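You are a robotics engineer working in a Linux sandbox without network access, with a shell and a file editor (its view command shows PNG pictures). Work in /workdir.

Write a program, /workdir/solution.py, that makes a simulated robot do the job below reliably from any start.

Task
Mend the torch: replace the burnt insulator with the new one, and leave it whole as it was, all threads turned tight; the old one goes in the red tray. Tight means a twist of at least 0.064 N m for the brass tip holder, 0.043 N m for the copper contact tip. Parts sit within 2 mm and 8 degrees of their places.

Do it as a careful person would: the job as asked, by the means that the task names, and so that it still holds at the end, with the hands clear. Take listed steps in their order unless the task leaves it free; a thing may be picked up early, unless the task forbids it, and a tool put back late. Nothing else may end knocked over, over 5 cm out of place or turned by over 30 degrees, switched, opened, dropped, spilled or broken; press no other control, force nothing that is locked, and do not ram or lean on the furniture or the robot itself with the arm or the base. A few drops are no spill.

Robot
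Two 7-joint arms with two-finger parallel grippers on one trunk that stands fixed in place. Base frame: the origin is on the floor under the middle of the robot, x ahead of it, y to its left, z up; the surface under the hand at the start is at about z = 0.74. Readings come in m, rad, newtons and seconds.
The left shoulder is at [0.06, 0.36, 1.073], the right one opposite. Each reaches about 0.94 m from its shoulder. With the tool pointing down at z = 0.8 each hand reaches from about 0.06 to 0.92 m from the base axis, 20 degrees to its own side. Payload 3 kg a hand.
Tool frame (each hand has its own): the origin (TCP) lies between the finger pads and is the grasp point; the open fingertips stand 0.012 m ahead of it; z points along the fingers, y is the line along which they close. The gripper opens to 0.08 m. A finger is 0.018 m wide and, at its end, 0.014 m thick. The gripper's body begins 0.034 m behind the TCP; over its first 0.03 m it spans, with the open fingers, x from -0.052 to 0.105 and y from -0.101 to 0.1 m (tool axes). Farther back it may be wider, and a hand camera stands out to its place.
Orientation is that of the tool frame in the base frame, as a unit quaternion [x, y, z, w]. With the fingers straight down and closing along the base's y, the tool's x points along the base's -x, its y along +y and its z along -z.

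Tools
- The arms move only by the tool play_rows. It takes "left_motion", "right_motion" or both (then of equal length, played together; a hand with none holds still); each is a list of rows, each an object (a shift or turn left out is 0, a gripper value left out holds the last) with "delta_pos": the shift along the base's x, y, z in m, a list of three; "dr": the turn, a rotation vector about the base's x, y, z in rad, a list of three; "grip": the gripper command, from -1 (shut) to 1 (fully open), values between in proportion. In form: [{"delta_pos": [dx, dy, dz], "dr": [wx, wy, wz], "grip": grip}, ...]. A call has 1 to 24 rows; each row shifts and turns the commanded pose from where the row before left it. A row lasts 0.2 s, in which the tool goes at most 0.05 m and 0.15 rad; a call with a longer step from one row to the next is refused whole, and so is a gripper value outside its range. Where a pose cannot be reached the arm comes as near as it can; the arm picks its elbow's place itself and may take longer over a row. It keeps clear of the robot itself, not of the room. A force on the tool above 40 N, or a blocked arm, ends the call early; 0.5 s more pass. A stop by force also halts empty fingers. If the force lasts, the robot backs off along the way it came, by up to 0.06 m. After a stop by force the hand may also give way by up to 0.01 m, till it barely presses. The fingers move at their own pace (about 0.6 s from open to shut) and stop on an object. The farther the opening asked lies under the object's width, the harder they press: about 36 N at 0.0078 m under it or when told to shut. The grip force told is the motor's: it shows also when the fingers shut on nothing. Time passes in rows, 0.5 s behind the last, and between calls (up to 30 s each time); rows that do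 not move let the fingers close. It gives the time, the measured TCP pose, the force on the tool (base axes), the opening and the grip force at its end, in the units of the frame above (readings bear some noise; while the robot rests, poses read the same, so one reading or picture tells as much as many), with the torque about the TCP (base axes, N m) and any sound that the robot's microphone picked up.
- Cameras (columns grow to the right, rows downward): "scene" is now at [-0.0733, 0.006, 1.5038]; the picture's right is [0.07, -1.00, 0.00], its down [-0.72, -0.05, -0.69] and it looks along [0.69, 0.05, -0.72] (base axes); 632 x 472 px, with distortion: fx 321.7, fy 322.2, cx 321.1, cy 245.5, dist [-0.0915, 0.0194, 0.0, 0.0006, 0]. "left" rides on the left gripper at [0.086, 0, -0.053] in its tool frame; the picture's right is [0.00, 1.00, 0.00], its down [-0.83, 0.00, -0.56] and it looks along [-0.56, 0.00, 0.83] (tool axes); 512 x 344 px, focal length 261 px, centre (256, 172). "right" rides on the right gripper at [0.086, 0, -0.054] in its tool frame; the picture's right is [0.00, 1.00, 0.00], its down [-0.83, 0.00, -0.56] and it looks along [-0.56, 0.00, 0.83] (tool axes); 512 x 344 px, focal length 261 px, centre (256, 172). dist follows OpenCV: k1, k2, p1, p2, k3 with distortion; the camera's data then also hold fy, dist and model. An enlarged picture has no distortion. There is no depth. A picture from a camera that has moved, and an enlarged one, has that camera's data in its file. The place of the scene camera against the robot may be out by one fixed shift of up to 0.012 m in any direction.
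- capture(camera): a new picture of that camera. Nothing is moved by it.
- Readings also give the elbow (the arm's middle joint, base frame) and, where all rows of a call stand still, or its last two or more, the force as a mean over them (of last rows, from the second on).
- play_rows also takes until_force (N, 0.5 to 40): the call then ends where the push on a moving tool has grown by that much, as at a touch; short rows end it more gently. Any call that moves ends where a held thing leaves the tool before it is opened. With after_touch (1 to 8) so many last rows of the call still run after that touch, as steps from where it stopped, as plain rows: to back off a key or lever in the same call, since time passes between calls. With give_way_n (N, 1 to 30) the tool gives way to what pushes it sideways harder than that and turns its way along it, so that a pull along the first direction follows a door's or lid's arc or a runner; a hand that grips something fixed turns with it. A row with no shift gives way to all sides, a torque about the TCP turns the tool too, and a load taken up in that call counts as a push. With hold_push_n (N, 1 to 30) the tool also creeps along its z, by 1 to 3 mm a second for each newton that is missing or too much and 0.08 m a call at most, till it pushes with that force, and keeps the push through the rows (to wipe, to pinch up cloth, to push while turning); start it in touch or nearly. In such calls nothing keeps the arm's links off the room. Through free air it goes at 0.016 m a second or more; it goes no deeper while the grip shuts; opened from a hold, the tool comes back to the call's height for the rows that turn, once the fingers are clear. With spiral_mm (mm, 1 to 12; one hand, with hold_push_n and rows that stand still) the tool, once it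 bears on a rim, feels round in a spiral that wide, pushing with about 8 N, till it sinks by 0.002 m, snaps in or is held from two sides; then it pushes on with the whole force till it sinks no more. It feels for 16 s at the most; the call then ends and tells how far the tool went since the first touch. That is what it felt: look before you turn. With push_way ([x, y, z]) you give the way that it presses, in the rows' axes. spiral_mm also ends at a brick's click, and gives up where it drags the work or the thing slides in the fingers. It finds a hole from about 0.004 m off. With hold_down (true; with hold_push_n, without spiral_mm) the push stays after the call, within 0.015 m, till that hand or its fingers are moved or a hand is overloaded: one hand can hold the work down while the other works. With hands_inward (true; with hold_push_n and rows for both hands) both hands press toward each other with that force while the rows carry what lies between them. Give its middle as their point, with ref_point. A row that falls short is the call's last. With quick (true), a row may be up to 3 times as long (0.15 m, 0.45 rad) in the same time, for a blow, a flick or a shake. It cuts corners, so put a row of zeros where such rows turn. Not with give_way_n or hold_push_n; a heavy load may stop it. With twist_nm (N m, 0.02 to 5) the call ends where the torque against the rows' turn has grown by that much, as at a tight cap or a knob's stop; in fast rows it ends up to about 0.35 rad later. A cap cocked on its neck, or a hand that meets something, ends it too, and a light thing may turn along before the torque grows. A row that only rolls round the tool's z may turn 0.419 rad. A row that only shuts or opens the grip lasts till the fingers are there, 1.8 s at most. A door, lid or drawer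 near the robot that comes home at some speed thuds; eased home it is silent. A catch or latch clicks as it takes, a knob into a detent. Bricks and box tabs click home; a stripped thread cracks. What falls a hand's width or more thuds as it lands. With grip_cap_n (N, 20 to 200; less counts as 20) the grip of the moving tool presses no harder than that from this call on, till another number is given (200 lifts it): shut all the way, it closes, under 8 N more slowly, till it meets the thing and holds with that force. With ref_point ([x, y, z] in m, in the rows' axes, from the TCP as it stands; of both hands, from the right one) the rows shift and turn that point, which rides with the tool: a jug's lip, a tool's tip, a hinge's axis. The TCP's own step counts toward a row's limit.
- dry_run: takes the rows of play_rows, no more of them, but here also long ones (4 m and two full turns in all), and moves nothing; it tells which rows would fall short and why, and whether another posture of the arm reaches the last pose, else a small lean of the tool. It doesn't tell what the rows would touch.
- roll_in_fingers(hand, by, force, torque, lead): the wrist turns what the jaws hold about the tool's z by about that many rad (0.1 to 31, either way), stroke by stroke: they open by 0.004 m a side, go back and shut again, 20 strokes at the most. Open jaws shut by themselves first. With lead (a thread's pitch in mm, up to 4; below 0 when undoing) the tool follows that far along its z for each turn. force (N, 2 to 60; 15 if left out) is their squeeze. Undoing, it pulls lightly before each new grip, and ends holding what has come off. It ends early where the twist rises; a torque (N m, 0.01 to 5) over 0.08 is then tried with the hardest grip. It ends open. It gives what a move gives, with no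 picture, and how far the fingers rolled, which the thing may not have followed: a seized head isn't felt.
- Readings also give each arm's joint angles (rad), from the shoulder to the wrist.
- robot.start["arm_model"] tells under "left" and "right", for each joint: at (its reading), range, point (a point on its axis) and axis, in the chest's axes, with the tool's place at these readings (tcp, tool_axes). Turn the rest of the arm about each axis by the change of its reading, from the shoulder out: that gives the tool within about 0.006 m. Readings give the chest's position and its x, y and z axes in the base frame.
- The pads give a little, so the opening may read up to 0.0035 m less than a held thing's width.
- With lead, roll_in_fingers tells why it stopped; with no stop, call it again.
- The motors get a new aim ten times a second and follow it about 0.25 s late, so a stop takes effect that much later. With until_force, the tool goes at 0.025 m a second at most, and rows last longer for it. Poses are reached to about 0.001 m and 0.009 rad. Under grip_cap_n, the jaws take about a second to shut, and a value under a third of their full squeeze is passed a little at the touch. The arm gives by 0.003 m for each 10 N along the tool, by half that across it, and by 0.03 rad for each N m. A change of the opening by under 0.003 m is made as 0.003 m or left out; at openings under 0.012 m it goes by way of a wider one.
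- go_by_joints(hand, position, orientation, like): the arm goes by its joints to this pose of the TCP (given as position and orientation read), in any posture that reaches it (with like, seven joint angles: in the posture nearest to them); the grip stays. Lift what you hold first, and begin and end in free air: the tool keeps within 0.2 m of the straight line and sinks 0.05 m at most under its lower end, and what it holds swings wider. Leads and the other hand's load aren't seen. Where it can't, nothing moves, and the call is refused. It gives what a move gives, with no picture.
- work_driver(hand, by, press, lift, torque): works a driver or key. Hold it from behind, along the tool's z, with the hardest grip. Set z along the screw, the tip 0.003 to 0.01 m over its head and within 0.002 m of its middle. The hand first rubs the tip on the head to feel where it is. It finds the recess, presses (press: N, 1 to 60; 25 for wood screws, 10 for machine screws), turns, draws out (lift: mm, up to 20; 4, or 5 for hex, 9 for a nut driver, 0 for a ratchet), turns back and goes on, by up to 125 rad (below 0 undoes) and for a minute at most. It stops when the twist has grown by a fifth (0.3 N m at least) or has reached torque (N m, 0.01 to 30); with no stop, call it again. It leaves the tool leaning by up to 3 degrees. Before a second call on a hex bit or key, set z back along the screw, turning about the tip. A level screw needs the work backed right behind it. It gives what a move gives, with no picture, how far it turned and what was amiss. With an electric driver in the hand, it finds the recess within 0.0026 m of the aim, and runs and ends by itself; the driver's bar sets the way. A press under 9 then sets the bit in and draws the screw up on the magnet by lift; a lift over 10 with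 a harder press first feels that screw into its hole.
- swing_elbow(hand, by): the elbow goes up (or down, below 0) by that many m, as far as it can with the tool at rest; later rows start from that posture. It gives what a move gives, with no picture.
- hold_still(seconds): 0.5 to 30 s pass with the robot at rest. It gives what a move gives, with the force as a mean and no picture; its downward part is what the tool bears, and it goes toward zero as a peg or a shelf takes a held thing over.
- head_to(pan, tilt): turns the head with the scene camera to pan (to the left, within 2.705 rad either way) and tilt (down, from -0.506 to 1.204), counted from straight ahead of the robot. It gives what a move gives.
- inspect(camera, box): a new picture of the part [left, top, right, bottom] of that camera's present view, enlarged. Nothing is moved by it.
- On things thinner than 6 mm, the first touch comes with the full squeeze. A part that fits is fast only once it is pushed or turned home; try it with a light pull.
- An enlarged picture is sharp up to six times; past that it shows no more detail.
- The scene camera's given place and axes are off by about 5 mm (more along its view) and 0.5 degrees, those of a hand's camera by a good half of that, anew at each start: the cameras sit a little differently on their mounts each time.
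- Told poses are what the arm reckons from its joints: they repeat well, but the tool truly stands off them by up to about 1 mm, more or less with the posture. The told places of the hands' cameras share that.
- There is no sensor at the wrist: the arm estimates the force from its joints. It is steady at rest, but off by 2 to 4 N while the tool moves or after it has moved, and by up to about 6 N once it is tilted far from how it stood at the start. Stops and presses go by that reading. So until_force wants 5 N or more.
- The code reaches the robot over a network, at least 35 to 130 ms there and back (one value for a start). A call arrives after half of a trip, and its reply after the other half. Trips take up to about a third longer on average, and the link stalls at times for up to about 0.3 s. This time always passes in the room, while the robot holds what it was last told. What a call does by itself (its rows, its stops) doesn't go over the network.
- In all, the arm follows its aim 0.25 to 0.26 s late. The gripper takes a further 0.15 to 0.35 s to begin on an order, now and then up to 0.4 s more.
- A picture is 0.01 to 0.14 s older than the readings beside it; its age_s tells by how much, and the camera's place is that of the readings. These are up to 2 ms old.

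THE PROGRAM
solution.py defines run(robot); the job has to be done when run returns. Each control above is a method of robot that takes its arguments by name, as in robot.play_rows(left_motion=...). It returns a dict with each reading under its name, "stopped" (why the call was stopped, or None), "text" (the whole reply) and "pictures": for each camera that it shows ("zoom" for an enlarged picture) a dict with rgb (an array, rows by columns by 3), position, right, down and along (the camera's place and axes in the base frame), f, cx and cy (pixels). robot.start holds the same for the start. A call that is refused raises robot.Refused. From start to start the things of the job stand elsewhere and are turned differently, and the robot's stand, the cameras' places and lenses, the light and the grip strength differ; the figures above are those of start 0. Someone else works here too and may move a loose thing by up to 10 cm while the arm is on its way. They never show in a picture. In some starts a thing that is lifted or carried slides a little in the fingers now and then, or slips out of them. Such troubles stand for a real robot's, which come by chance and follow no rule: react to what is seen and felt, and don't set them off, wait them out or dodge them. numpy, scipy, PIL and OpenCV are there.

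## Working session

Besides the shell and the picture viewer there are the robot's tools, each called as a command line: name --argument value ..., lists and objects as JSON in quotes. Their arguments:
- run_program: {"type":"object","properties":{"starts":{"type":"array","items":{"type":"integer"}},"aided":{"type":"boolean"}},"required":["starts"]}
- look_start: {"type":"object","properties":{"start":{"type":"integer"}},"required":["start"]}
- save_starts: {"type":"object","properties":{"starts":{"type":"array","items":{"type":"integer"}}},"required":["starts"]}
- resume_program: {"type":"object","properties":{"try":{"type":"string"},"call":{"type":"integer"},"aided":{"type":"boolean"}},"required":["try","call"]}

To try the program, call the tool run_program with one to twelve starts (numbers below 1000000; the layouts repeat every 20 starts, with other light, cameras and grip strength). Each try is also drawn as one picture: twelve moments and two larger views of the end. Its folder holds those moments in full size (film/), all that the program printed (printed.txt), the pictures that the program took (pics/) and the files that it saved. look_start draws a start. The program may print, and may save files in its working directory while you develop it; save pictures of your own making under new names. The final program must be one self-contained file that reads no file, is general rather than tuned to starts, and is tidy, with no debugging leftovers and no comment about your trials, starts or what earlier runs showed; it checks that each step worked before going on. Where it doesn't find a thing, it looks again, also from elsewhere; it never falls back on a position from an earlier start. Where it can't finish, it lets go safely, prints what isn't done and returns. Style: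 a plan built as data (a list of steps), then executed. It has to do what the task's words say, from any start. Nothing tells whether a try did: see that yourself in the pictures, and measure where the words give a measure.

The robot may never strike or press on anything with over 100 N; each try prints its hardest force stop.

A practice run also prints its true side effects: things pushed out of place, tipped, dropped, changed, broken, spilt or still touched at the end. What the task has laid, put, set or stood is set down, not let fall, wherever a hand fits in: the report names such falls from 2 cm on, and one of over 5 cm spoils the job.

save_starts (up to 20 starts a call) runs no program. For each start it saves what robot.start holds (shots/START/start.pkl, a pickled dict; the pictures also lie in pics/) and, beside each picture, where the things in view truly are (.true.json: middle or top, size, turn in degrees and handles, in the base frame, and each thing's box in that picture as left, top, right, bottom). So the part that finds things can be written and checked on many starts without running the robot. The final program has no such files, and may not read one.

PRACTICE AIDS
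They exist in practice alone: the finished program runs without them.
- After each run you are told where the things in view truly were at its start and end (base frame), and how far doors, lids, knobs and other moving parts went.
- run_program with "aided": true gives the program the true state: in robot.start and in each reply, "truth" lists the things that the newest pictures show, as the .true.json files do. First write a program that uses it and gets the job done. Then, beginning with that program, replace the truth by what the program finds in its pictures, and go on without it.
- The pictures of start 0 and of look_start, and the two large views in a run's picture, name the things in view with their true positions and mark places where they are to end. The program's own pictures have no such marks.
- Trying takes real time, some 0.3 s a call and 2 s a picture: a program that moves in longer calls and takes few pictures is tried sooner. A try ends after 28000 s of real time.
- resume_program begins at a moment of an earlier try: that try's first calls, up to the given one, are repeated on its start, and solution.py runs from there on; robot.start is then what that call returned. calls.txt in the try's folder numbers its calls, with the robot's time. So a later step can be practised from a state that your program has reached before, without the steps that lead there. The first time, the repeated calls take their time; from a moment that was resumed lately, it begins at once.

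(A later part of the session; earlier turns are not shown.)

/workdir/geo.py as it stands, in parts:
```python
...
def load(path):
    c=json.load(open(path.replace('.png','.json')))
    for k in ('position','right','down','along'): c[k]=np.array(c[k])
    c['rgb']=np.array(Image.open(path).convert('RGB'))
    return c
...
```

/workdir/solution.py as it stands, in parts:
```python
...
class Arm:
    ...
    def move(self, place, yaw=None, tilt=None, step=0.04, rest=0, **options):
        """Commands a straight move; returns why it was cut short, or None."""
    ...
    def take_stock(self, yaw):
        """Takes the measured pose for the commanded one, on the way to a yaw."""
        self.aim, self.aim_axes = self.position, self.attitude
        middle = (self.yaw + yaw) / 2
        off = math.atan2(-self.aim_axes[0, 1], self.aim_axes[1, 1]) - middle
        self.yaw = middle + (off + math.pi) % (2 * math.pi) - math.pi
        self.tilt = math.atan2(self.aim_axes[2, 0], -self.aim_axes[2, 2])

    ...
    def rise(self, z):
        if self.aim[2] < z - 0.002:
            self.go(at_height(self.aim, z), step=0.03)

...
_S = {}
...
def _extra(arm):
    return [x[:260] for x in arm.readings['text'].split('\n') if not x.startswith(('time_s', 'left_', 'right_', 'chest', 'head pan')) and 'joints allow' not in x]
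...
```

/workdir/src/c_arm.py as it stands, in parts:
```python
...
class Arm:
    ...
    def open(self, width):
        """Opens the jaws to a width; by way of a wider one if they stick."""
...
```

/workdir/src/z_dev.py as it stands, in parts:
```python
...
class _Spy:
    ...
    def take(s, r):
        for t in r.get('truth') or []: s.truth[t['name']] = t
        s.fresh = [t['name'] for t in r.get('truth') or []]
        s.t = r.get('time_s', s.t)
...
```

```bash
cd /workdir && sed -n 1,330p src/e_job.py
```

```text
# ---------------------------------------------------------------- the job

TRAVEL = 0.265          # the TCP over the table on its way from place to place
GOOD_MATCH = 0.22
ATTEMPTS = 6
NUDGES = np.vstack([np.zeros(3), circle(1.0, count=6)[0][[0, 3, 1, 4, 2, 5]]])


def hover(part):
    """The TCP over a part's foot when the open fingers are just clear of it."""
    return part.height + FINGERTIP + 0.012


def gape(part):
    """The opening with which the fingers go round a part."""
    return part.width + 0.014


def off_by(angle, period):
    """How far an angle is from the nearest multiple of period."""
    return (angle + period / 2) % period - period / 2


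class Job:
    """The steps of the repair, and what is known of where each part is."""

    def __init__(self, robot):
        readings = dict(robot.start)
        self.head = Head(robot)
        self.left, self.right = self.arms = Arm(robot, "left", readings), Arm(robot, "right", readings)
        self.stack = [BURNT, SPACER, HOLDER, DIFFUSER, TIP, NOZZLE]     # what is on the torch
        self.bench = None
        self.block = None

    # ------------------------------------------------------------ getting about

    def working_arm(self):
        return max(self.arms, key=lambda arm: apart(arm.aim, arm.home))

    def park(self, arm):
        if apart(arm.aim, arm.home) > 0.01:
            arm.rise(ROUGH_TABLE + TRAVEL + 0.04)
            arm.go(arm.home, 0.0, 0.0)

    def park_hands(self):
        for arm in self.arms:
            self.park(arm)

    def travel(self, arm, place, yaw):
        """Takes a hand to a place from above, with the other hand out of the way."""
        self.park(self.right if arm is self.left else self.left)
        if apart(arm.aim, place) > 0.015 or abs(yaw - arm.yaw) > 0.02:
            height = arm.axis[2] + TRAVEL + (0.025 if arm.held is NOZZLE else 0.0)
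            arm.rise(height)
            arm.go(at_height(place, max(height, place[2])), yaw, 0.0)
        if np.linalg.norm(arm.aim - place) > 0.002:
            arm.go(place, yaw, step=0.03)

    def survey_over(self, arm, place):
        """Goes high over a place and brings the map round it up to date."""
        self.travel(arm, at_height(place, arm.axis[2] + TRAVEL + 0.025), 0.0)
        self.glance(arm)

    def arm_for(self, place):
        """The left arm does the work wherever it reaches with ease."""
        for arm in self.arms:
            if arm.reaches(place):
                return arm
        return min(self.arms, key=lambda arm: apart(place, arm.shoulder))

    def best_yaw(self, arm, part, foot, spin=None):
        """The yaw that leaves most room round the hand at a part; on its flats if spin is given."""
        low, high = arm.yaw_range(foot)
        yaws = np.arange(-16, 17) * 15 * DEG if spin is None else spin + np.arange(-5, 5) * 60 * DEG
        yaws = yaws[(yaws > low) & (yaws < high)]
        room = self.bench.clearances([(arm, foot + UP * part.grip, yaw, 0.0) for yaw in yaws], gape(part), part)
        if room.max() < 0:
            raise Trouble(f"there is no room for the hand at the {part.name}")
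        return yaws[np.argmax(room - 0.001 * abs(yaws))]

    # ------------------------------------------------------------ looking round

    def lookouts(self):
        """Cameras that overlook the table, one after another."""
        yield self.head
        for arm in self.arms:
            arm.go(np.array([0.36, 0.12 * arm.sign, 1.25]), 0.0, 0.0)
            yield arm
            self.park(arm)

    def sight_torch(self):
        """The middle of the blue stand and the foot of the nozzle next to it, roughly."""
        for camera in self.lookouts():
            view = camera.look()
            top = TopView(view, ROUGH_TABLE + 0.01, view.table_tint())
            table = grown(opened(top.bare(), 0.02), 0.05)
            for area, stand, _ in blobs(opened(top.tinted(TINT_STAND, 0.5) & table, 0.004))[:3]:
                if area < 0.001:
                    break
                guess = at_height(stand, ROUGH_TABLE + NOZZLE.seat)
                foot, match = fit_part(camera.look(guess + UP * 0.04, 0.17), NOZZLE, guess, (AHEAD, LEFT), 0.11)
                note("torch", None, foot, match=match)
                if match > GOOD_MATCH:
                    return stand, foot
        raise Trouble("the torch is not to be seen")

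    def glance(self, arm):
        """Brings the map of the bench up to date with what a hand sees from where it is."""
        view = arm.look()
        top = TopView(view, arm.axis[2] + 0.004, arm.tint, finger_mask(arm, view))
        self.bench.update(top)
        return top

    def surveys(self):
        """Top views of the bench from either side of the torch."""
        for arm in sorted(self.arms, key=lambda arm: apart(arm.aim, arm.home), reverse=True):
            self.travel(arm, arm.axis + [-0.17, 0.1 * arm.sign, 0.42], 0.0)
            yield self.glance(arm)

    def sight(self, arm, part, foot, ways, reach, needed=GOOD_MATCH):
        """The foot of an upright part near a guess, or None; also the picture."""
        view = arm.look(foot + UP * part.height / 2, 0.012 + np.max(reach) + 0.7 * part.height)
        found, match = fit_part(view, part, foot, ways, reach)
        off_tint = np.linalg.norm(tint_of(view, part, found) - arm.tint - part.tint)
        note("sight", part, found, match=match, tint=off_tint, view=view, moved=found - foot)
        return (found if match > needed and off_tint < 0.5 else None), view

    def sight_on_torch(self, arm, part, over=0.006):
        """Where a part's foot is on the torch's axis, up to so far over its seat, or None; also the picture."""
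        self.travel(arm, arm.axis + UP * (max(part.seat + hover(part), STUD_TOP + 0.024) + over), arm.yaw)
        return self.sight(arm, part, arm.axis + UP * (part.seat + over / 2), (UP,), over / 2 + 0.001)

    def is_seated(self, arm, part):
        """Tells whether a part is down in its seat; in doubt, the far side is viewed as well."""
        gaps = []
        for _ in range(2):
            foot, _ = self.sight_on_torch(arm, part)
            gaps.append(math.inf if foot is None else foot[2] - arm.axis[2] - part.seat)
            if np.mean(gaps) < 0.001:
                return True
            low, high = arm.yaw_range(arm.axis)
            arm.roll(np.clip(arm.yaw + math.copysign(math.pi, low + high - 2 * arm.yaw), low, high) - arm.yaw)
        return False

    def suspects(self, part, top, before):
        """Where the middle of a part may be, going by its colour: first among what is new on the bench."""
        tinted = top.tinted(part.tint, 0.15 + 0.3 * np.linalg.norm(part.tint)) & ~top.bare()
        for other, foot in self.bench.standing.items():
            tinted &= ~top.cover(body_points(other, foot))
        tinted &= grown(opened(top.bare() | self.bench.tray, 0.012), 0.05) & disc(self.bench.axis, 0.65)
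        size = 2 * part.radius * (part.height + part.radius)
        for mask in (tinted & ~grown(before, CELL), tinted):
            patches = [patch for patch in blobs(opened(mask, CELL)) if 0.12 * size < patch[0] < 3 * size]
            for _, middle, _ in sorted(patches, key=lambda patch: abs(math.log(patch[0] / size)))[:3]:
                yield top.view.behind(at_height(middle, top.z), self.bench.level + part.height / 2)

    def search(self, part):
        """Finds a part anywhere on the table."""
        before, tried = self.bench.clutter & ~self.bench.tray, []
        for top in self.surveys():
            for middle in list(self.suspects(part, top, before)):
                if any(apart(middle, place) < 0.015 for place in tried):
                    continue
                tried.append(middle)
                arm = self.arm_for(middle)
                guess = at_height(middle, arm.axis[2] + TRAY_FLOOR * self.bench.in_tray(middle))
                self.travel(arm, at_height(guess, arm.axis[2] + TRAVEL), 0.0)
                foot, _ = self.sight(arm, part, guess, (AHEAD, LEFT), 0.02, 0.35)
                if foot is not None:
                    self.bench.standing[part] = foot
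                    self.glance(arm)
                    return
        raise Trouble(f"the {part.name} is not to be found")

    # ------------------------------------------------------------ on the table

    def locate(self, arm, part, foot):
        """Views a standing part from two sides; returns its foot, with the hand over it ready to grip."""
        yaw = self.best_yaw(arm, part, foot)
        across = yaw + math.copysign(90 * DEG, sum(arm.yaw_range(foot)) - 2 * yaw)
        high = foot + UP * (hover(part) + 0.02)
        sweep = [(arm, high, angle, 0.0) for angle in arm.yaw + np.linspace(-1, 1, 25) * math.pi]
        if self.bench.clearances(sweep, gape(part), part).min() < 0.008:
            high = at_height(foot, arm.axis[2] + TRAVEL)
        sightings = []
        for place, angle, reach in ((high, across, 0.012), (high, None, 0.004)):
            if angle is None:
                arm.go(at_height(foot, place[2]), yaw)
                arm.go(foot + UP * hover(part), step=0.03)
            else:
                arm.go(at_height(place, arm.aim[2]), angle)
                arm.go(place, step=0.03)
            foot, view = self.sight(arm, part, foot, (AHEAD, LEFT), reach)
            if foot is None:
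                raise Slipped(f"the {part.name} is no longer where it stood")
            sightings.append((view.eye, foot))
            if part is TIP and angle is not None:
                yaw += off_by(fit_spin(view, part, foot) - yaw, 60 * DEG)
        note("cross", part, crossing(sightings), moved=crossing(sightings) - foot)
        return at_height(crossing(sightings), foot[2])

    def pick_up(self, part):
        """Takes a part from the table or the block; returns the arm that holds it."""
        if part not in self.bench.standing:
            self.search(part)
        foot = self.bench.standing[part]
        arm = self.arm_for(foot)
        self.survey_over(arm, foot)
        arm.open(gape(part))
        self.close_in(arm, part, self.locate(arm, part, foot))
        del self.bench.standing[part]
        arm.move(arm.aim + UP * 0.012, step=0.004)
        return arm

    def close_in(self, arm, part, foot):
        """Lowers the open fingers round a part and grips it."""
        if arm.feel_down(foot + UP * part.grip, 8.0, 0.004) > foot[2] + part.grip + 0.002:
            raise Slipped(f"something is in the way of the fingers at the {part.name}")
        arm.go(foot + UP * part.grip, within=0.0005)
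        seen = None
        if part not in self.stack:
            seen, _ = self.sight(arm, part, foot, (AHEAD, LEFT), 0.004)
            if seen is None or apart(seen, foot) > 0.003:
                raise Slipped(f"the {part.name} is not between the fingers")
        arm.shut_on(part, foot, seen)

    def let_go(self, arm, part):
        """Opens the hand on a part that is borne, and draws it clear."""
        arm.open(gape(part))
        arm.go(arm.aim + UP * (hover(part) - part.grip + 0.006), step=0.01)

    def touch_down(self, arm, part, foot):
        """Lowers the held part until the surface at foot bears it."""
        arm.go(foot + UP * (part.grip + 0.014), step=0.02)
        if arm.feel_down(foot + UP * (part.grip - 0.008)) > foot[2] + part.grip + 0.011:
            raise Slipped(f"something is in the way under the {part.name}")

    def leave_standing(self, arm, part, z):
        """Lets go of a part that stands at the height z, and notes where it has come to rest."""
        foot = at_height(arm.position, z)
        self.let_go(arm, part)
        foot, _ = self.sight(arm, part, foot, (AHEAD, LEFT), 0.008)
        if foot is None:
            raise Slipped(f"the {part.name} does not stand where it was put")
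        self.bench.standing[part] = foot

    def set_down(self, arm, part, choose_spot):
        """Sets the held part down on a spot that is chosen anew from what the hand sees on its way."""
        foot = choose_spot()
        for _ in range(4):
            self.survey_over(arm, foot)
            foot, planned = choose_spot(), foot
            if apart(foot, planned) < 0.04:
                break
        arm.go(at_height(foot, arm.aim[2]), self.best_yaw(arm, part, foot))
        self.touch_down(arm, part, foot)
        self.leave_standing(arm, part, foot[2])

    def put_on_table(self, arm, part):
        ahead, aside = (-0.15, 0.39) if part is NOZZLE else (-0.12, 0.08)
        wanted = arm.axis + [ahead, aside * arm.sign, 0]
        self.set_down(arm, part, lambda: at_height(self.bench.free_spot(part, arm, wanted), arm.axis[2]))

    def put_in_tray(self, arm, part):
        def middle_of_tray():
            depth = depth_in(self.bench.tray)
            if depth.max() < 0.02:
                list(self.surveys())
                raise Slipped("the red tray is no longer where it stood")
            return at_height(GRID[depth > depth.max() - 0.004].mean(0), arm.axis[2] + TRAY_FLOOR)

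        self.set_down(arm, part, middle_of_tray)

    def put_in_block(self, arm, part):
        """Stands the contact tip in a hole of the block, after a touch that tells how it sits in the jaws."""
        self.survey_over(arm, self.block)
        hole = self.block
        yaw = self.best_yaw(arm, part, hole - UP * TIP_SHANK)
        for above, reach in ((0.06, 0.025), (0.02, 0.003)):
            self.travel(arm, hole + UP * (part.grip + above), yaw)
            view = arm.look(hole, reach + 0.02)
            hole, match = fit_circles(view, hole, (3.7 * MM,), (AHEAD, LEFT), reach)
            note("hole", None, hole, match=match, view=view)
            if match < 0.4:
                raise Slipped("the holes in the wooden block are not to be seen")
        self.touch_down(arm, part, self.block)
        depth = arm.position[2] - hole[2]
        arm.move(arm.aim + UP * 0.003, rest=1)
        arm.offset = self.in_hand(arm, part, np.array([0, 0, depth]), 0.008)
        if not self.insert(arm, part, hole, 1.0 * MM):
            raise Slipped(f"the {part.name} does not go into the block")
        arm.feel_down(arm.aim - UP * TIP_SHANK)
        self.leave_standing(arm, part, hole[2] - TIP_SHANK)

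    def put_aside(self, arm, part):
        {BURNT: self.put_in_tray, TIP: self.put_in_block}.get(part, self.put_on_table)(arm, part)

    # ------------------------------------------------------------ on the torch

    def in_hand(self, arm, part, offset, reach):
        """Where the held part's foot appears in the tool frame, at the depth of a guess."""
        axes = arm.attitude
        foot = arm.position + axes @ offset
        view = arm.look(foot + UP * part.height / 2, 0.012 + reach + 0.7 * part.height)
        found, match = fit_part(view, part, foot, axes.T[:2], (reach, 0.0012), axes @ FINGERS_DOWN)
        note("in hand", part, found, match=match, view=view, moved=axes.T @ (found - foot))
        return axes.T @ (found - arm.position)

    def check_grip(self, arm, part):
        """Makes sure that a part has not slid in the jaws, and measures where they have centred it."""
        apparent = self.in_hand(arm, part, arm.apparent, 0.006)
        if abs(apparent[0] - arm.apparent[0]) > 0.0018:
            raise Slipped(f"the {part.name} has slid in the fingers")
        arm.offset[1] = apparent[1]

    def insert(self, arm, part, entry, play):
        """Probes lightly with the held part's foot round entry; tells whether it has sunk past that height."""
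        for nudge in NUDGES:
            arm.line_up(entry + nudge * 1.2 * play + UP * 0.0015, 0.45 * play)
            arm.move(arm.aim - UP * 0.0045, step=0.001, rest=1)
            note("probe", part, arm.foot, moved=arm.foot - entry, force=arm.force)
            if arm.foot[2] < entry[2] - 0.0016:
                return True
            arm.move(arm.aim + UP * 0.005)
        return False

    def stroke_from(self, arm, spin, way):
        """The first and last yaw of the longest stroke with the jaws on a hexagon's flats."""
```

```bash
cd /workdir && sed -n 330,800p src/e_job.py; cat src/z_dev.py; cat build.sh
```

```text
        """The first and last yaw of the longest stroke with the jaws on a hexagon's flats."""
        low, high = arm.yaw_range(arm.axis)
        yaws = spin + np.arange(-6, 6) * 60 * DEG
        yaws = yaws[(yaws > low) & (yaws < high)]
        return (yaws[0], yaws[-1])[::way]

    def grip_on_torch(self, arm, part, way):
        """Grips a part on the torch, a threaded one so that it can be turned that way (1 undoes)."""
        self.travel(arm, arm.axis + UP * TRAVEL, 0.0)
        arm.open(gape(part))
        foot, view = self.sight_on_torch(arm, part, self.way_in(part))
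        if foot is None:
            foot = arm.axis + UP * part.seat    # hard to see, or gone: the jaws will tell
        if part.pitch:
            first, _ = self.stroke_from(arm, fit_spin(view, part, foot), way)
            arm.roll(first - arm.yaw)
        arm.go(at_height(foot, arm.aim[2]))
        self.close_in(arm, part, foot)

    def regrip(self, arm, part, yaw, height):
        """Takes a new grip on a part that its thread holds with its foot at that height."""
        foot = at_height(arm.axis, height)
        arm.open(gape(part))
        arm.roll(yaw - arm.yaw)
        arm.go(foot + UP * part.grip, within=0.0006)
        arm.shut_on(part, foot)

    def is_free(self, arm):
        """Tells by a light pull whether the held part is off its thread."""
        start = arm.position[2]
        arm.move(at_height(arm.aim, start + 0.003), rest=2)
        rise = arm.position[2] - start
        note("pull", arm.held, arm.position, rise=rise, force=arm.force)
        if rise < 0.0017:
            arm.move(at_height(arm.aim, start))
        return rise >= 0.0017

    def unscrew(self, arm, part):
        first, last = self.stroke_from(arm, arm.yaw, 1)
        height = arm.foot[2]
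        while height < arm.axis[2] + part.seat + 2 * THREAD_TURNS * part.pitch:
            arm.roll(last - first)
            height += part.pitch * (last - first) / (2 * math.pi)
            if self.is_free(arm):
                return
            self.regrip(arm, part, first, height)
        raise Trouble(f"the {part.name} does not come undone")

    def start_thread(self, arm, part):
        """Sets the held part on its thread and turns it until that has bitten."""
        start = arm.axis + UP * (part.seat + THREAD_TURNS * part.pitch)
        first, last = self.stroke_from(arm, arm.yaw, -1)
        for nudge in NUDGES[:3]:
            arm.rise(start[2] + part.grip + 0.008)
            arm.roll(first - arm.yaw)
            arm.line_up(start + nudge * 0.7 * MM + UP * 0.003, 0.3 * MM)
            arm.feel_down(arm.aim - UP * 0.007, step=0.001)
            note("touch", part, arm.foot, moved=arm.foot - start, force=arm.force)
            arm.move(arm.aim - UP * 0.001)
            arm.roll(last - first)
            if not self.is_free(arm):
                return start[2] - part.pitch * (first - last) / (2 * math.pi)
        raise Slipped(f"the thread of the {part.name} does not bite")

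    def screw_down(self, arm, part, height):
        """Turns a part whose thread has bitten, from that height on, until the jaws give on it."""
        first, last = self.stroke_from(arm, arm.yaw, -1)
        seat = arm.axis[2] + part.seat
        while height > seat - THREAD_TURNS * part.pitch:
            self.regrip(arm, part, first, max(height, seat))
            height -= part.pitch * (first - last) / (2 * math.pi)
            if height > seat + 0.2 * part.pitch:
                arm.roll(last - first)
            elif (self.jaws_ride_up if part is TIP else self.pads_slip)(arm, part, last):
                return
        raise Trouble(f"the {part.name} does not come tight")

    def jaws_ride_up(self, arm, part, last):
        """One stroke; tells whether it ended where the hexagon stood still and pried the jaws apart."""
        opening = arm.opening
        while arm.yaw > last + 0.01:
            arm.roll(-15 * DEG)
            opening = min(opening, arm.opening)
            if arm.opening > opening + 0.0006:
                note("ride", part, arm.foot, opening=arm.opening - opening, yaw=arm.yaw / DEG)
                return True
        return False

    def pads_slip(self, arm, part, last):
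        """One stroke; tells whether the hexagon stood still under the pads in the last of it."""
        spins = []
        for angle in (last + 30 * DEG - arm.yaw, -30 * DEG):
            arm.roll(angle)
            foot, view = self.sight(arm, part, arm.axis + UP * part.seat, (UP,), 0.002)
            if foot is None:
                return False
            spins.append(fit_spin(view, part, foot))
        note("spins", part, foot, spins=np.array(spins) / DEG)
        return abs(off_by(spins[1] - spins[0], 60 * DEG)) < 10 * DEG

    def slide_home(self, arm, part):
        """Lowers the held part down the torch, easing it past where it catches."""
        seat = arm.axis[2] + part.seat
        for _ in range(3):
            arm.feel_down(arm.aim - UP * (arm.foot[2] - seat + 0.003), 7.0, 0.002)
            note("down", part, arm.foot, short=arm.foot[2] - seat, force=arm.force)
            if arm.foot[2] < seat + (0.016 if part is NOZZLE else 0.003):
                return
            if not self.insert(arm, part, at_height(arm.axis, arm.foot[2]), 0.4 * MM):
                return

    def snap_home(self, arm, part):
        """Pushes the held nozzle into its seat, harder each time until it is heard to snap."""
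        arm.snapped = False
        for force in (22.0, 29.0, 35.0):
            goal = arm.aim - UP * (arm.foot[2] - arm.axis[2] - part.seat + 0.014)
            arm.move(goal, step=0.0015, until_force=max(5.0, force - arm.force[2]))
            note("push", part, arm.foot, short=arm.foot[2] - arm.axis[2] - part.seat, force=arm.force)
            if arm.snapped:
                break
        arm.move(at_height(arm.aim, arm.position[2]))

    def top_under(self, part):
        """The height over the table of what a part has to pass when it goes on or comes off."""
        return max([STUD_TOP] + [other.seat + other.height for other in self.stack if other is not part])

    def way_in(self, part):
        """How far over its seat a part can rest on the torch."""
        return min(self.top_under(part) - part.seat, 0.027)

    # ------------------------------------------------------------ the steps

    def find_torch(self):
        """Finds the torch and calibrates each hand on it."""
        stand, foot = self.sight_torch()
        mouth = foot + UP * NOZZLE.height
        for arm in self.arms:
            self.park_hands()
            arm.calibrate(mouth)
            mouth = arm.axis + UP * MOUTH
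            arm.tint = arm.look().table_tint()
        self.bench = Bench(self.left.axis, math.atan2(*(stand - foot[:2])[::-1]))

    def map_bench(self):
        """Makes sure, before anything is taken apart, that the things the job needs are there."""
        for top in self.surveys():
            wood = top.tinted(TINT_BLOCK, 0.2) & disc(self.bench.axis, 0.3) & ~self.bench.walls
            for area, middle, mask in blobs(opened(grown(wood, CELL), 0.012))[:1]:
                if area > 0.001:
                    self.block = top.view.behind(at_height(middle, top.z), self.bench.level + BLOCK_TOP)
                    self.bench.block = mask
        if self.block is None or not self.bench.tray.any():
            raise Trouble("the wooden block or the red tray is not to be seen")
        self.search(NEW)

    def take_off(self, part):
        """Takes a part off the torch and puts it aside."""
        if part in self.stack:
            arm = self.right if part is BURNT else self.left
            self.grip_on_torch(arm, part, 1)
            if part.pitch:
                self.unscrew(arm, part)
            clear = at_height(arm.aim, arm.axis[2] + self.top_under(part) + part.grip + 0.014)
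            if arm.move(clear, step=0.004):
                raise Trouble(f"the {part.name} does not come off")
            self.stack.remove(part)
            self.put_aside(arm, part)
        elif part not in self.bench.standing:
            self.put_aside(self.pick_up(part), part)

    def put_on(self, part):
        """Puts a part on the torch and makes it fast."""
        if part in self.stack:
            arm = self.left
            self.grip_on_torch(arm, part, -1)
            height = arm.foot[2]
            if part.pitch and self.is_free(arm):
                height = self.start_thread(arm, part)
        else:
            arm = self.pick_up(part)
            entry = arm.axis + UP * self.top_under(part)
            self.travel(arm, entry + UP * (part.grip + 0.015), arm.yaw)
            self.check_grip(arm, part)
            if part.pitch:
                height = self.start_thread(arm, part)
            else:
                if part is NOZZLE:
                    entry = arm.axis + UP * (DIFFUSER.seat + DIFFUSER.height)
                    arm.feel_down(entry + UP * (part.grip + 0.006), step=0.004)
                if not self.insert(arm, part, entry, 0.4 * MM):
                    raise Slipped(f"the {part.name} does not go onto the torch")
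            self.stack.append(part)
        if part.pitch:
            self.screw_down(arm, part, height)
        else:
            self.slide_home(arm, part)
            if part is NOZZLE:
                self.snap_home(arm, part)
        self.let_go(arm, part)
        if not self.is_seated(arm, part):
            raise Slipped(f"the {part.name} is not in its seat")

    def check_tray(self, part):
        """Makes sure that a part lies in the red tray, and puts it there if it does not."""
        if part not in self.bench.standing:
            self.search(part)
        foot = self.bench.standing[part]
        arm = self.arm_for(foot)
        self.survey_over(arm, foot)
        if self.sight(arm, part, foot, (AHEAD, LEFT), 0.01)[0] is None:
            raise Slipped(f"the {part.name} is no longer where it stood")
        if not self.bench.in_tray(foot):
            self.put_in_tray(self.pick_up(part), part)
            self.check_tray(part)

    # ------------------------------------------------------------ when things go wrong

    def recover(self, part):
        """Frees the hand after a slip and finds out whether the part is on the torch."""
        arm = self.working_arm()
        if arm.held:
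            self.put_aside(arm, part)
            return
        arm.open(gape(part))
        self.bench.standing.pop(part, None)
        self.stack = [other for other in self.stack if other is not part]
        if apart(arm.position, arm.axis) < 0.03:
            self.stack.append(part)
            try:
                self.grip_on_torch(arm, part, 1)
            except Slipped:
                self.stack.remove(part)
            self.let_go(arm, part)

    def carry_out(self, step, parts):
        """Does one step of the plan, anew after each slip."""
        for attempt in range(ATTEMPTS):
            try:
                if attempt:
                    self.recover(*parts)
                return step(self, *parts)
            except Slipped as slip:
                print(f"Trying again: {slip}.")
                note("SLIP", None, None, why=str(slip))
        raise Trouble("too many slips")

    def withdraw(self):
        """Sets down what a hand still holds and takes both hands away, as far as that can be done."""
        arm = self.working_arm()
        for action in (lambda: self.free_hand(arm), self.park_hands):
            try:
                action()
            except (Trouble, arm.robot.Refused) as trouble:
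                print(f"While withdrawing: {trouble}.")

    def free_hand(self, arm):
        if arm.held in self.stack:
            self.let_go(arm, arm.held)
        elif arm.held:
            self.put_on_table(arm, arm.held)


PLAN = (
    ("clear the view", Job.park_hands, ()),
    ("find the torch", Job.find_torch, ()),
    ("map the bench", Job.map_bench, ()),
    ("pull off the nozzle", Job.take_off, (NOZZLE,)),
    ("unscrew the contact tip", Job.take_off, (TIP,)),
    ("lift off the diffuser", Job.take_off, (DIFFUSER,)),
    ("unscrew the tip holder", Job.take_off, (HOLDER,)),
    ("lift off the spacer", Job.take_off, (SPACER,)),
    ("put the burnt insulator in the tray", Job.take_off, (BURNT,)),
    ("fit the new insulator", Job.put_on, (NEW,)),
    ("fit the spacer", Job.put_on, (SPACER,)),
    ("screw the tip holder tight", Job.put_on, (HOLDER,)),
    ("fit the diffuser", Job.put_on, (DIFFUSER,)),
    ("screw the contact tip tight", Job.put_on, (TIP,)),
    ("push the nozzle on", Job.put_on, (NOZZLE,)),
    ("check the tray", Job.check_tray, (BURNT,)),
    ("take the hands away", Job.park_hands, ()),
)


def run(robot):
    job = Job(robot)
    for number, (title, step, parts) in enumerate(PLAN):
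        try:
            note("step", None, None, title=title, job=job)
            job.carry_out(step, parts)
        except (Trouble, robot.Refused) as trouble:
            print(f"Stopped: {trouble}. Not done:", "; ".join(title for title, _, _ in PLAN[number:]))
            job.withdraw()
            return
    print("The torch is mended.")


# ================= development tail =================
import pickle as _pk, time as _tm
from PIL import Image as _Im, ImageDraw as _Dr
np.set_printoptions(precision=2, suppress=True, linewidth=200)
def _log(*a):
    with open('log.txt', 'a') as f: print(*a, file=f)
class _Spy:
    def __init__(s, robot): s._r = robot; s.truth = {}; s.n = 0; s.t = 0; s.take(robot.start)
    def take(s, r):
        for t in r.get('truth') or []: s.truth[t['name']] = t
        s.fresh = [t['name'] for t in r.get('truth') or []]
        s.t = r.get('time_s', s.t)
    def __getattr__(s, k):
        a = getattr(s._r, k)
        if k in ('start', 'Refused') or not callable(a): return a
        def f(**kw):
            r = a(**kw); s.n += 1; s.take(r)
            for line in r['text'].split('\n'):
                if 'heard' in line: _log(f'   [{s.n}] {line[:100]}')
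            if r.get('stopped') and 'until_force' not in kw: _log(f'   [{s.n}] STOP', str(r['stopped'])[:140])
            return r
        return f
_S = {}
_KEY = {'burnt': 'burnt', 'new i': 'new ins', 'blue ': 'spacer', 'white': 'diffuser', 'brass': 'holder', 'coppe': 'contact tip', 'silve': 'nozzle'}
def note(what, part, place, view=None, job=None, **k):
    spy = _S['spy']
    if job is not None:
        _S['job'] = job
        _log(f"== [{spy.n}] t={spy.t} {k['title']}")
        if job.bench is not None:
            st = {a: {x: y for x, y in vars(getattr(job, a)).items() if x not in ('robot', 'readings', 'lens')} for a in ('left', 'right')}
            st['job'] = {x: y for x, y in vars(job).items() if x not in ('head', 'left', 'right', 'arms', 'bench')}
            st['bench'] = dict(vars(job.bench)); st['title'] = k['title']; st['n'] = spy.n
            import zlib; open(f'state_{spy.n:04d}.pkl', 'wb').write(zlib.compress(_pk.dumps(_plain(st))))
            h = job.bench.heights()
            im = np.dstack([np.where(job.bench.tray, 255, np.minimum(h * 1500, 255)), np.where(h > 0, 80 + np.minimum(h * 800, 175), 0), job.bench.walls * 160]).astype(np.uint8)
            _Im.fromarray(im[::-1, ::-1]).save(f'map_{spy.n:04d}.png')
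        return
    s = f"[{spy.n}] {what} {part.name.split()[-1][:6] if part else ''}"
    if place is not None: s += ' @' + str(np.round(np.array(place) * 1e3, 1))
    if part is not None and view is not None:
        for n in spy.fresh:
            if _KEY[part.name[:5]] in n and 'centre' in spy.truth[n]:
                t = spy.truth[n]
                s += f" err={np.round((place + UP * part.height / 2 - t['centre']) * 1e3, 1)} tilt={t['tilt']} yaw={t['yaw']}"
    for a, b in k.items():
        if a in ('moved', 'short', 'rise', 'opening'): b = np.array(b) * 1e3
        s += f' {a}={b if isinstance(b, str) else np.round(b, 2)}'
    _log(' '.join(s.split()))
def _plain(x):
    if isinstance(x, Part): return 'PART:' + x.name
    if isinstance(x, dict): return {_plain(a): _plain(b) for a, b in x.items()}
    if isinstance(x, list): return [_plain(a) for a in x]
    return x
def _unplain(x):
    if isinstance(x, str) and x.startswith('PART:'): return [p for p in (BURNT, NEW, SPACER, DIFFUSER, HOLDER, TIP, NOZZLE) if p.name == x[5:]][0]
    if isinstance(x, dict): return {_unplain(a): _unplain(b) for a, b in x.items()}
    if isinstance(x, list): return [_unplain(a) for a in x]
    return x
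_RESUME = None
_EXP = None
def _extra(arm):
    return [x[:260] for x in arm.readings['text'].split('\n') if not x.startswith(('time_s', 'left_', 'right_', 'chest', 'head pan')) and 'joints allow' not in x]
def _true(job, *names):
    job.left.look(); return [(t['name'][:10], t['centre'], t['yaw'], t['tilt']) for n, t in _S['spy'].truth.items() if any(k in n for k in names) and 'centre' in t]
_run = run
def run(robot):
    global PLAN
    t0 = _tm.time()
    _S['spy'] = spy = _Spy(robot)
    if _RESUME:
        import base64, zlib
        st = _unplain(_pk.loads(zlib.decompress(base64.b64decode(_RESUME))))
        start = dict(robot.hold_still(seconds=0.5)); start['pictures'] = {c: robot.capture(camera=c)['pictures'][c] for c in ('scene', 'left', 'right')}
        spy.start = start; spy.n = st['n'] + 4
        init = Job.__init__
        def resumed(self, r):
            init(self, r)
            for a in ('left', 'right'): vars(getattr(self, a)).update(st[a])
            vars(self).update(st['job'])
            self.bench = Bench(st['bench']['axis'], st['bench']['heading']); vars(self.bench).update(st['bench'])
        Job.__init__ = resumed
        PLAN = PLAN[[p[0] for p in PLAN].index(st['title']):]
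        if _EXP: PLAN = (('experiment', _EXP, ()),)
    try:
        _run(spy)
    finally:
        print('calls', spy.n, 'time', spy.t, 'real', round(_tm.time() - t0))
#!/bin/bash
# build.sh [state file]: development build, optionally resuming from a saved state
cd /workdir; cat src/[a-y]_*.py src/z_dev.py > solution.py
[ -n "$1" ] && echo "_RESUME = '$(base64 -w0 $1)'" >> solution.py
python3 -c "import solution"
```

```bash
cd /workdir && ls runs | tail -20; ls runs/025_start9 runs/025_start9/film; tail -20 runs/025_start9/log.txt; tail -15 runs/025_start11/log.txt; tail -8 runs/025_start11/calls.txt | cut -c1-400; cat runs/025_start11/printed.txt; nproc
```

```text
019_start1
019_start2
019_start3
019_start4
019_start5
019_start6
020_start6
021_start6
022_start1
022_start2
022_start5
022_start7
023_start7
024_start7
025_start10
025_start11
025_start12
025_start13
025_start8
025_start9
runs/025_start9:
calls.txt
film
film.png
log.txt
map_0055.png
map_0065.png
pics
printed.txt
solution.py
state_0055.pkl
state_0065.pkl

runs/025_start9/film:
00_0s.png
01_5s.png
02_25s.png
03_39s.png
04_53s.png
05_71s.png
06_83s.png
07_101s.png
08_118s.png
09_131s.png
10_157s.png
11_169s.png
[4] torch @[545.8 122.4 850. ] match=0.39
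== [55] t=76.7 map the bench
[64] sight insula @[675.7 -33.6 740.4] err=[0.7 0.4 0.4] tilt=0 yaw=74.0 match=0.65 tint=0.05 moved=[1.25 1. 0. ]
== [65] t=89.5 pull off the nozzle
[69] sight nozzle @[550.3 120.2 850.7] err=[0.3 0.2 0.7] tilt=0 yaw=-90.0 match=0.54 tint=0.18 moved=[ 0. 0. -13.2]
   [76] heard: pop
   [79] heard: thud
   [79] STOP stopped in row 11 (left hand): the held thing left the tool; the commanded pose is now the measured one
[80] SLIP why=the silver nozzle has left the left hand
[85] sight nozzle @[393.4 509.1 740.4] err=[-28.6 -61.9 34.4] tilt=90 yaw=176.0 match=0.06 tint=0.18 moved=[-11.64 -25.1 0. ]
[87] sight nozzle @[409.6 511.4 740.4] err=[-12.4 -59.6 34.4] tilt=90 yaw=176.0 match=0.05 tint=0.18 moved=[-12.65 -15.53 0. ]
[89] sight nozzle @[631.3 87.9 740.4] err=[ 209.3 -483.1 34.4] tilt=90 yaw=176.0 match=0.1 tint=0.62 moved=[-10.16 14.54 0. ]
[91] sight nozzle @[657.3 91.8 740.4] err=[ 235.3 -479.2 34.4] tilt=90 yaw=176.0 match=0.11 tint=0.51 moved=[ -9.51 -15.41 0. ]
[93] sight nozzle @[729.5 576.1 740.4] err=[307.5 5.1 34.4] tilt=90 yaw=176.0 match=0.04 tint=0.21 moved=[ -9.85 -12.15 0. ]
[95] sight nozzle @[695.2 13.1 740.4] err=[ 273.2 -557.9 34.4] tilt=90 yaw=176.0 match=0.07 tint=0.15 moved=[ 11.99 -20.08 0. ]
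[102] sight nozzle @[720.7 325.9 740.4] err=[ 298.7 -245.1 34.4] tilt=90 yaw=176.0 match=0.14 tint=0.21 moved=[-14.08 17.16 0. ]
[104] sight nozzle @[636.5 143.2 740.4] err=[ 214.5 -427.8 34.4] tilt=90 yaw=176.0 match=0.17 tint=0.84 moved=[-13.62 -6.94 0. ]
[106] sight nozzle @[645.8 69.9 740.4] err=[ 223.8 -501.1 34.4] tilt=90 yaw=176.0 match=0.11 tint=0.13 moved=[-24.02 -1.92 0. ]
[108] sight nozzle @[500.2 437. 740.4] err=[ 78.2 -134. 34.4] tilt=90 yaw=176.0 match=0.27 tint=0.15 moved=[ -5.58 -19.31 0. ]
[110] sight nozzle @[761. 495.5 740.4] err=[339. -75.5 34.4] tilt=90 yaw=176.0 match=0.07 tint=0.15 moved=[13.35 -9.68 0. ]
[582] pull tip @[549.9 20.3 935.5] rise=0.0 force=[-2.8 -0.9 -6.9]
[655] ride tip @[549.9 20.4 912.1] opening=0.8 yaw=-15.0
[658] sight tip @[549.8 19.9 912.1] err=[-0.2 -0.1 0.1] tilt=0 yaw=120.0 match=0.37 tint=0.13 moved=[ 0. 0. -2.96]
== [658] t=903.6 push the nozzle on
[665] sight nozzle @[398.7 410.4 740.1] err=[-0.3 0.4 0.1] tilt=0 yaw=-90.0 match=0.44 tint=0.19 moved=[-0.12 0.17 0. ]
[668] sight nozzle @[398.7 409.9 740.1] err=[-0.3 -0.1 0.1] tilt=0 yaw=-90.0 match=0.56 tint=0.14 moved=[ 0.04 -0.51 0. ]
[668] cross nozzle @[398.7 409.9 739.6] moved=[-0.03 0. -0.47]
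[673] sight nozzle @[398.6 410.1 740.1] err=[-0.4 0.1 0.1] tilt=0 yaw=-90.0 match=0.37 tint=0.16 moved=[-0.12 0.25 0. ]
[680] in hand nozzle @[548.2 19.6 957.3] err=[-0.8 -0.4 0.3] tilt=0 yaw=-90.0 match=0.42 moved=[0.11 0.38 0. ]
[687] probe nozzle @[550.1 19.9 915.4] moved=[ 0.3 -0.08 -2.7 ] force=[-0.2 -0.2 0. ]
[694] down nozzle @[550.3 20.1 855.8] short=5.7 force=[-0.2 0.5 0.6]
   [695] heard: snap
[696] push nozzle @[550.5 20.1 849. ] short=-1.1 force=[0.8 0.4 0.8]
[700] sight nozzle @[549.8 19.9 850.5] err=[-0.2 -0.1 0.5] tilt=0 yaw=-90.0 match=0.57 tint=0.03 moved=[ 0. 0. -2.61]
== [700] t=967.2 check the tray
704 971.4 s play_rows
705 972.2 s play_rows
706 973.0 s play_rows
707 973.8 s play_rows
708 974.9 s play_rows
709 975.7 s play_rows
710 976.7 s play_rows
711 977.6 s play_rows
Stopped: the left arm cannot reach [ 0.6  -0.14  1.03]. Not done: check the tray; take the hands away
While withdrawing: the left arm cannot reach [ 0.58 -0.07  1.04].
calls 711 time 977.6 real 648
2
```

View /workdir/start0/pics/000_scene.png

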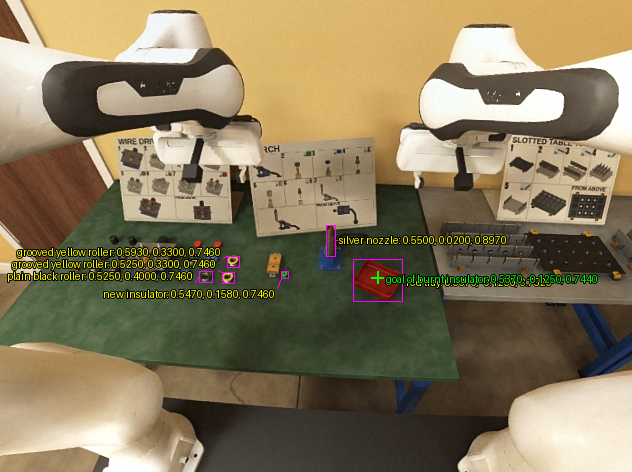

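```bash
cd /workdir && ls runs/025_start11/*.pkl | tail -3; ls runs/025_start8/*.pkl | tail -3; ./build.sh runs/025_start11/state_0700.pkl && cat >> solution.py <<'E'
def _EXP(job):
    arm = job.left
    r = _S['spy']
    print(arm.readings['left_joint angles'], arm.readings['left_elbow'], arm.position, arm.yaw)
    print([ (j['range']) for j in r._r.start.get('arm_model',{}).get('left',{}).get('joints',[])] if 0 else str(r._r.start.get('arm_model'))[:1500])
    arm.rise(1.005)
    arm.move(np.array([0.6,-0.14,1.03]), 0.0, 0.0, rest=1)
    print(arm.readings['text'])
    for p in ([0.6,-0.1,1.03],[0.6,-0.05,1.03],[0.6,0.0,1.03]):
        arm.take_stock(0.0)
        arm.move(np.array(p), 0.0, 0.0, rest=1)
        print(p, arm.position, arm.readings['left_joint angles'], arm.readings['left_elbow'], _extra(arm))
E
```

```text
runs/025_start11/state_0553.pkl
runs/025_start11/state_0658.pkl
runs/025_start11/state_0700.pkl
runs/025_start8/state_0333.pkl
runs/025_start8/state_0358.pkl
runs/025_start8/state_0386.pkl
```

resume_program --try "runs/025_start11" --call 700 --aided true

```text
start 11: the program ran to its end; ended at 974 s after 9 calls; force stops 0; side effects: none; picture: runs/026_start11/film.png
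truly, at the start (base frame, m): new insulator middle [0.517, 0.097, 0.746], turned -1.0 degrees; copper contact tip middle [0.55, 0.02, 0.927], turned -90.0 degrees; silver nozzle middle [0.55, 0.02, 0.897], turned -90.0 degrees; mig scrap top [0.602, -0.144, 0.744], turned -114.0 degrees; grooved yellow roller middle [0.593, 0.33, 0.746], turned -90.0 degrees; grooved yellow roller middle [0.525, 0.33, 0.746], turned -90.0 degrees; red tray middle [0.602, -0.144, 0.752], turned -114.0 degrees; grooved blue roller middle [0.593, 0.4, 0.746], turned -90.0 degrees
truly, at the end (base frame, m): copper contact tip middle [0.55, 0.02, 0.927], turned 120.0 degrees; silver nozzle middle [0.55, 0.02, 0.897], turned -90.0 degrees; burnt insulator middle [0.601, -0.14, 0.75], turned -105.0 degrees; mig scrap top [0.602, -0.144, 0.744], turned -114.0 degrees; red tray middle [0.602, -0.144, 0.752], turned -114.0 degrees; torch leaflet middle [0.854, 0.064, 0.873], turned -74.0 degrees; grooved yellow roller middle [0.593, 0.33, 0.746], turned -90.0 degrees; grooved yellow roller middle [0.525, 0.33, 0.746], turned -90.0 degrees; long plain rib middle [0.602, -0.49, 0.77], turned -90.0 degrees
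 -0.0002], [0.0001, 0.0002, 1.0]], 'slides': [False, False, False, False, False, False, False], 'tcp': [0.59, 0.24, 0.09], 'tool_axes': [[-1.0, -0.0004, 0.0001], [-0.0004, 1.0, -0.0002], [-0.0001, -0.0002, -1.0]]}, 'right': {'at': [0.11275, -0.35046, 0.08901, 2.20103, 0.03089, 1.28893, 0.18745], 'range': [[-2.86234, 2.86234], [-1.72788, 1.72788], [-2.86234, 2.86234], [0.10472, 3.03687], [-2.86234, 2.86234], [-0.57596, 3.12414], [-3.64774, 2.07694]], 'point': [[0.06, -0.36, 0.0], [0.06, -0.36, 0.0], [-0.0478, -0.3722, 0.2968], [0.0281, -0.3562, 0.325], [0.4125, -0.2806, 0.2978], [0.4125, -0.2806, 0.2978], [0.4991, -0.2642, 0.1909]], 'axis': [[0.0, 0.0, 1.0], [-0.1126, 0.9936, 0.0], [-0.3412, -0.0387, 0.9392], [-0.1951, 0.9803, -0.0305], [0.944, 0.1793, -0.2772], [-0.1868, 0.9824, -0.0008], [0.0012, -0.0006, -1.0]], 'slides': [False, False, False, False, False, False, False], 'tcp': [0.4992, -0.2642, 0.0909], 'tool_axes': [[-1.0, -0.000
time_s: 971.3
left_position: [0.5763, -0.0644, 1.0184]
left_orientation: [0.0, 1.0, 0.001, 0.0]
left_contact_force: [0.1, -0.6, -0.4]
left_wrist_torque: [0.14, -0.04, -0.08]
left_opening: 0.0388
left_grasp_force: 0.1
left_joint angles: [2.855, -1.114, -1.632, 1.562, -1.112, 1.522, 1.251]
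left_elbow: [0.3569, 0.3611, 1.208]
left hand out of reach, approached as far as the arm can: row 3 (row 3: joint 1 at its end (1 is at the shoulder); short by 0.011 m and 0.0 rad)
right_position: [0.3299, -0.4794, 1.1297]
right_orientation: [0.002, 1.0, 0.0, 0.0]
right_contact_force: [-0.5, 0.2, -0.9]
right_wrist_torque: [-0.1, 0.1, 0.11]
right_opening: 0.032
right_grasp_force: 0.1
right_joint angles: [0.035, -0.918, -0.346, 2.644, -0.276, 1.393, -0.127]
right_elbow: [-0.1428, -0.3952, 1.3262]
left joints allow a turn about the tool's z of: [4.887, -0.698]
chest position: [-0.0001, 0.0002, 1.073]
chest axes: [[1.0, -0.0001, 0.0], [0.0001, 1.0, -0.0001], [0.0, 0.0001, 1.0]]
head pan, tilt: [-0.01, 0.796]
[0.6, -0.1, 1.03] [ 0.58 -0.06  1.02] [2.855, -1.114, -1.632, 1.564, -1.114, 1.52, 1.251] [0.3569, 0.3611, 1.208] ['left hand out of reach, approached as far as the arm can: row 1 (row 1: joint 1 at its end (1 is at the shoulder); short by 0.022 m and 0.0 rad)']
[0.6, -0.05, 1.03] [ 0.6  -0.05  1.03] [2.854, -1.107, -1.635, 1.501, -1.103, 1.545, 1.19] [0.3569, 0.3622, 1.2099] []
[0.6, 0.0, 1.03] [ 0.6  -0.    1.03] [2.693, -1.087, -1.593, 1.635, -1.086, 1.524, 1.169] [0.3488, 0.407, 1.2179] []
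The torch is mended.
calls 709 time 974.4 real 5
```

```bash
cd /workdir && ls runs | tail -3 && head -c 2500 runs/026_start11/printed.txt; echo; python3 - <<'E'
import pickle
s=pickle.load(open('shots/0/start.pkl','rb'))
print(s['arm_model']['left'])
print([k for k in s])
E
```

```text
025_start8
025_start9
026_start11
[2.56, -0.927, -1.7, 1.932, -0.986, 1.257, 1.215] [0.321, 0.4338, 1.254] [0.55 0.02 0.97] 0.0
{'left': {'at': [0.10088, -0.06056, 0.11833, 1.90189, 0.0075, 1.29975, 0.21729], 'range': [[-2.86234, 2.86234], [-1.72788, 1.72788], [-2.86234, 2.86234], [0.10472, 3.03687], [-2.86234, 2.86234], [-0.57596, 3.12414], [-3.64774, 2.07694]], 'point': [[0.06, 0.36, 0.0], [0.06, 0.36, 0.0], [0.041, 0.3619, 0.3154], [0.1214, 0.344, 0.3204], [0.5041, 0.259, 0.297], [0.5041, 0.259, 0.297], [0.59, 0.24, 0.19]], 'axis': [[0.0, 0.0, -1.0], [0.1007, 0.9949, 0.0], [0.0601, -0.0061, -0.9982], [0.2172, 0.9761, 0.0071], [-0.9409, 0.2074, 0.2678], [0.2152, 0.9766, -0.0002], [0.0001, 0.0002, 1.0]], 'slides': [False, False, False, False, False, False, False], 'tcp': [0.59, 0.24, 0.09], 'tool_axes': [[-1.0, -0.0004, 0.0001], [-0.0004, 1.0, -0.0002], [-0.0001, -0.0002, -1.0]]}, 'right': {'at': [0.11275, -0.35046, 0.08901, 2.20103, 0.03089, 1.28893, 0.18745], 'range': [[-2.86234, 2.86234], [-1.72788, 1.72788], [-2.86234, 2.86234], [0.10472, 3.03687], [-2.86234, 2.86234], [-0.57596, 3.12414], [-3.64774, 2.07694]], 'point': [[0.06, -0.36, 0.0], [0.06, -0.36, 0.0], [-0.0478, -0.3722, 0.2968], [0.0281, -0.3562, 0.325], [0.4125, -0.2806, 0.2978], [0.4125, -0.2806, 0.2978], [0.4991, -0.2642, 0.1909]], 'axis': [[0.0, 0.0, 1.0], [-0.1126, 0.9936, 0.0], [-0.3412, -0.0387, 0.9392], [-0.1951, 0.9803, -0.0305], [0.944, 0.1793, -0.2772], [-0.1868, 0.9824, -0.0008], [0.0012, -0.0006, -1.0]], 'slides':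 [False, False, False, False, False, False, False], 'tcp': [0.4992, -0.2642, 0.0909], 'tool_axes': [[-1.0, -0.000
time_s: 971.3
left_position: [0.5763, -0.0644, 1.0184]
left_orientation: [0.0, 1.0, 0.001, 0.0]
left_contact_force: [0.1, -0.6, -0.4]
left_wrist_torque: [0.14, -0.04, -0.08]
left_opening: 0.0388
left_grasp_force: 0.1
left_joint angles: [2.855, -1.114, -1.632, 1.562, -1.112, 1.522, 1.251]
left_elbow: [0.3569, 0.3611, 1.208]
left hand out of reach, approached as far as the arm can: row 3 (row 3: joint 1 at its end (1 is at the shoulder); short by 0.011 m and 0.0 rad)
right_position: [0.3299, -0.4794, 1.1297]
right_orientation: [0.002, 1.0, 0.0, 0.0]
right_contact_force: [-0.5, 0.2, -0.9]
right_wrist_torque: [-0.1, 0.1, 0.11]
right_opening: 0.032
right_grasp_force: 0.1
right_joint angles: [0.035, -0.918, -0.346, 2.644, -0.276, 1.393, -0.127]
right_elbow: [-0.1428, -0.3952, 1.3262]
left joints allow a turn about the tool's z of: [4.887, -0.698]
chest position: [-0.0001, 0.0002, 1.073]
chest axes:
{'at': [0.10612, -0.4372, 0.14399, 2.30104, 0.06231, 1.27409, 0.21764], 'range': [[-2.86234, 2.86234], [-1.72788, 1.72788], [-2.86234, 2.86234], [0.10472, 3.03687], [-2.86234, 2.86234], [-0.57596, 3.12414], [-3.64774, 2.07694]], 'point': [[0.06, 0.36, 0.0], [0.06, 0.36, 0.0], [-0.0731, 0.3742, 0.2863], [-0.0008, 0.3546, 0.3208], [0.3801, 0.2648, 0.2874], [0.3801, 0.2648, 0.2874], [0.4661, 0.2458, 0.1804]], 'axis': [[0.0, 0.0, -1.0], [0.1058, 0.9944, 0.0], [0.4211, -0.0448, -0.9059], [0.2341, 0.9703, 0.0608], [-0.9337, 0.2069, 0.2921], [0.2168, 0.9762, 0.0013], [-0.0006, -0.0012, 1.0]], 'slides': [False, False, False, False, False, False, False], 'tcp': [0.4662, 0.246, 0.0804], 'tool_axes': [[-1.0, 0.0008, -0.0006], [0.0008, 1.0, 0.0012], [0.0006, 0.0012, -1.0]]}
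['stopped', 'text', 'time_s', 'left_position', 'left_orientation', 'left_contact_force', 'left_wrist_torque', 'left_opening', 'left_grasp_force', 'left_joint angles', 'left_elbow', 'right_position', 'right_orientation', 'right_contact_force', 'right_wrist_torque', 'right_opening', 'right_grasp_force', 'right_joint angles', 'right_elbow', 'chest position', 'chest axes', 'head pan, tilt', 'pictures', 'arm_model']
```

```bash
cd /workdir && python3 - <<'E'
s=open('src/z_dev.py').read()
s=s.replace("""            r = a(**kw); s.n += 1; s.take(r)
""","""            r = a(**kw); s.n += 1; s.take(r)
            if 'left_position' in r:
                with open('joints.txt', 'a') as fj: print(s.n, k, *r['left_position'], *r['left_joint angles'], *r['left_elbow'], *r['right_position'], *r['right_joint angles'], *r['right_elbow'], file=fj)
""")
open('src/z_dev.py','w').write(s)
E
./build.sh && cat >> solution.py <<'E'
PLAN = PLAN[:6]
E
```

```text
(no output)
```

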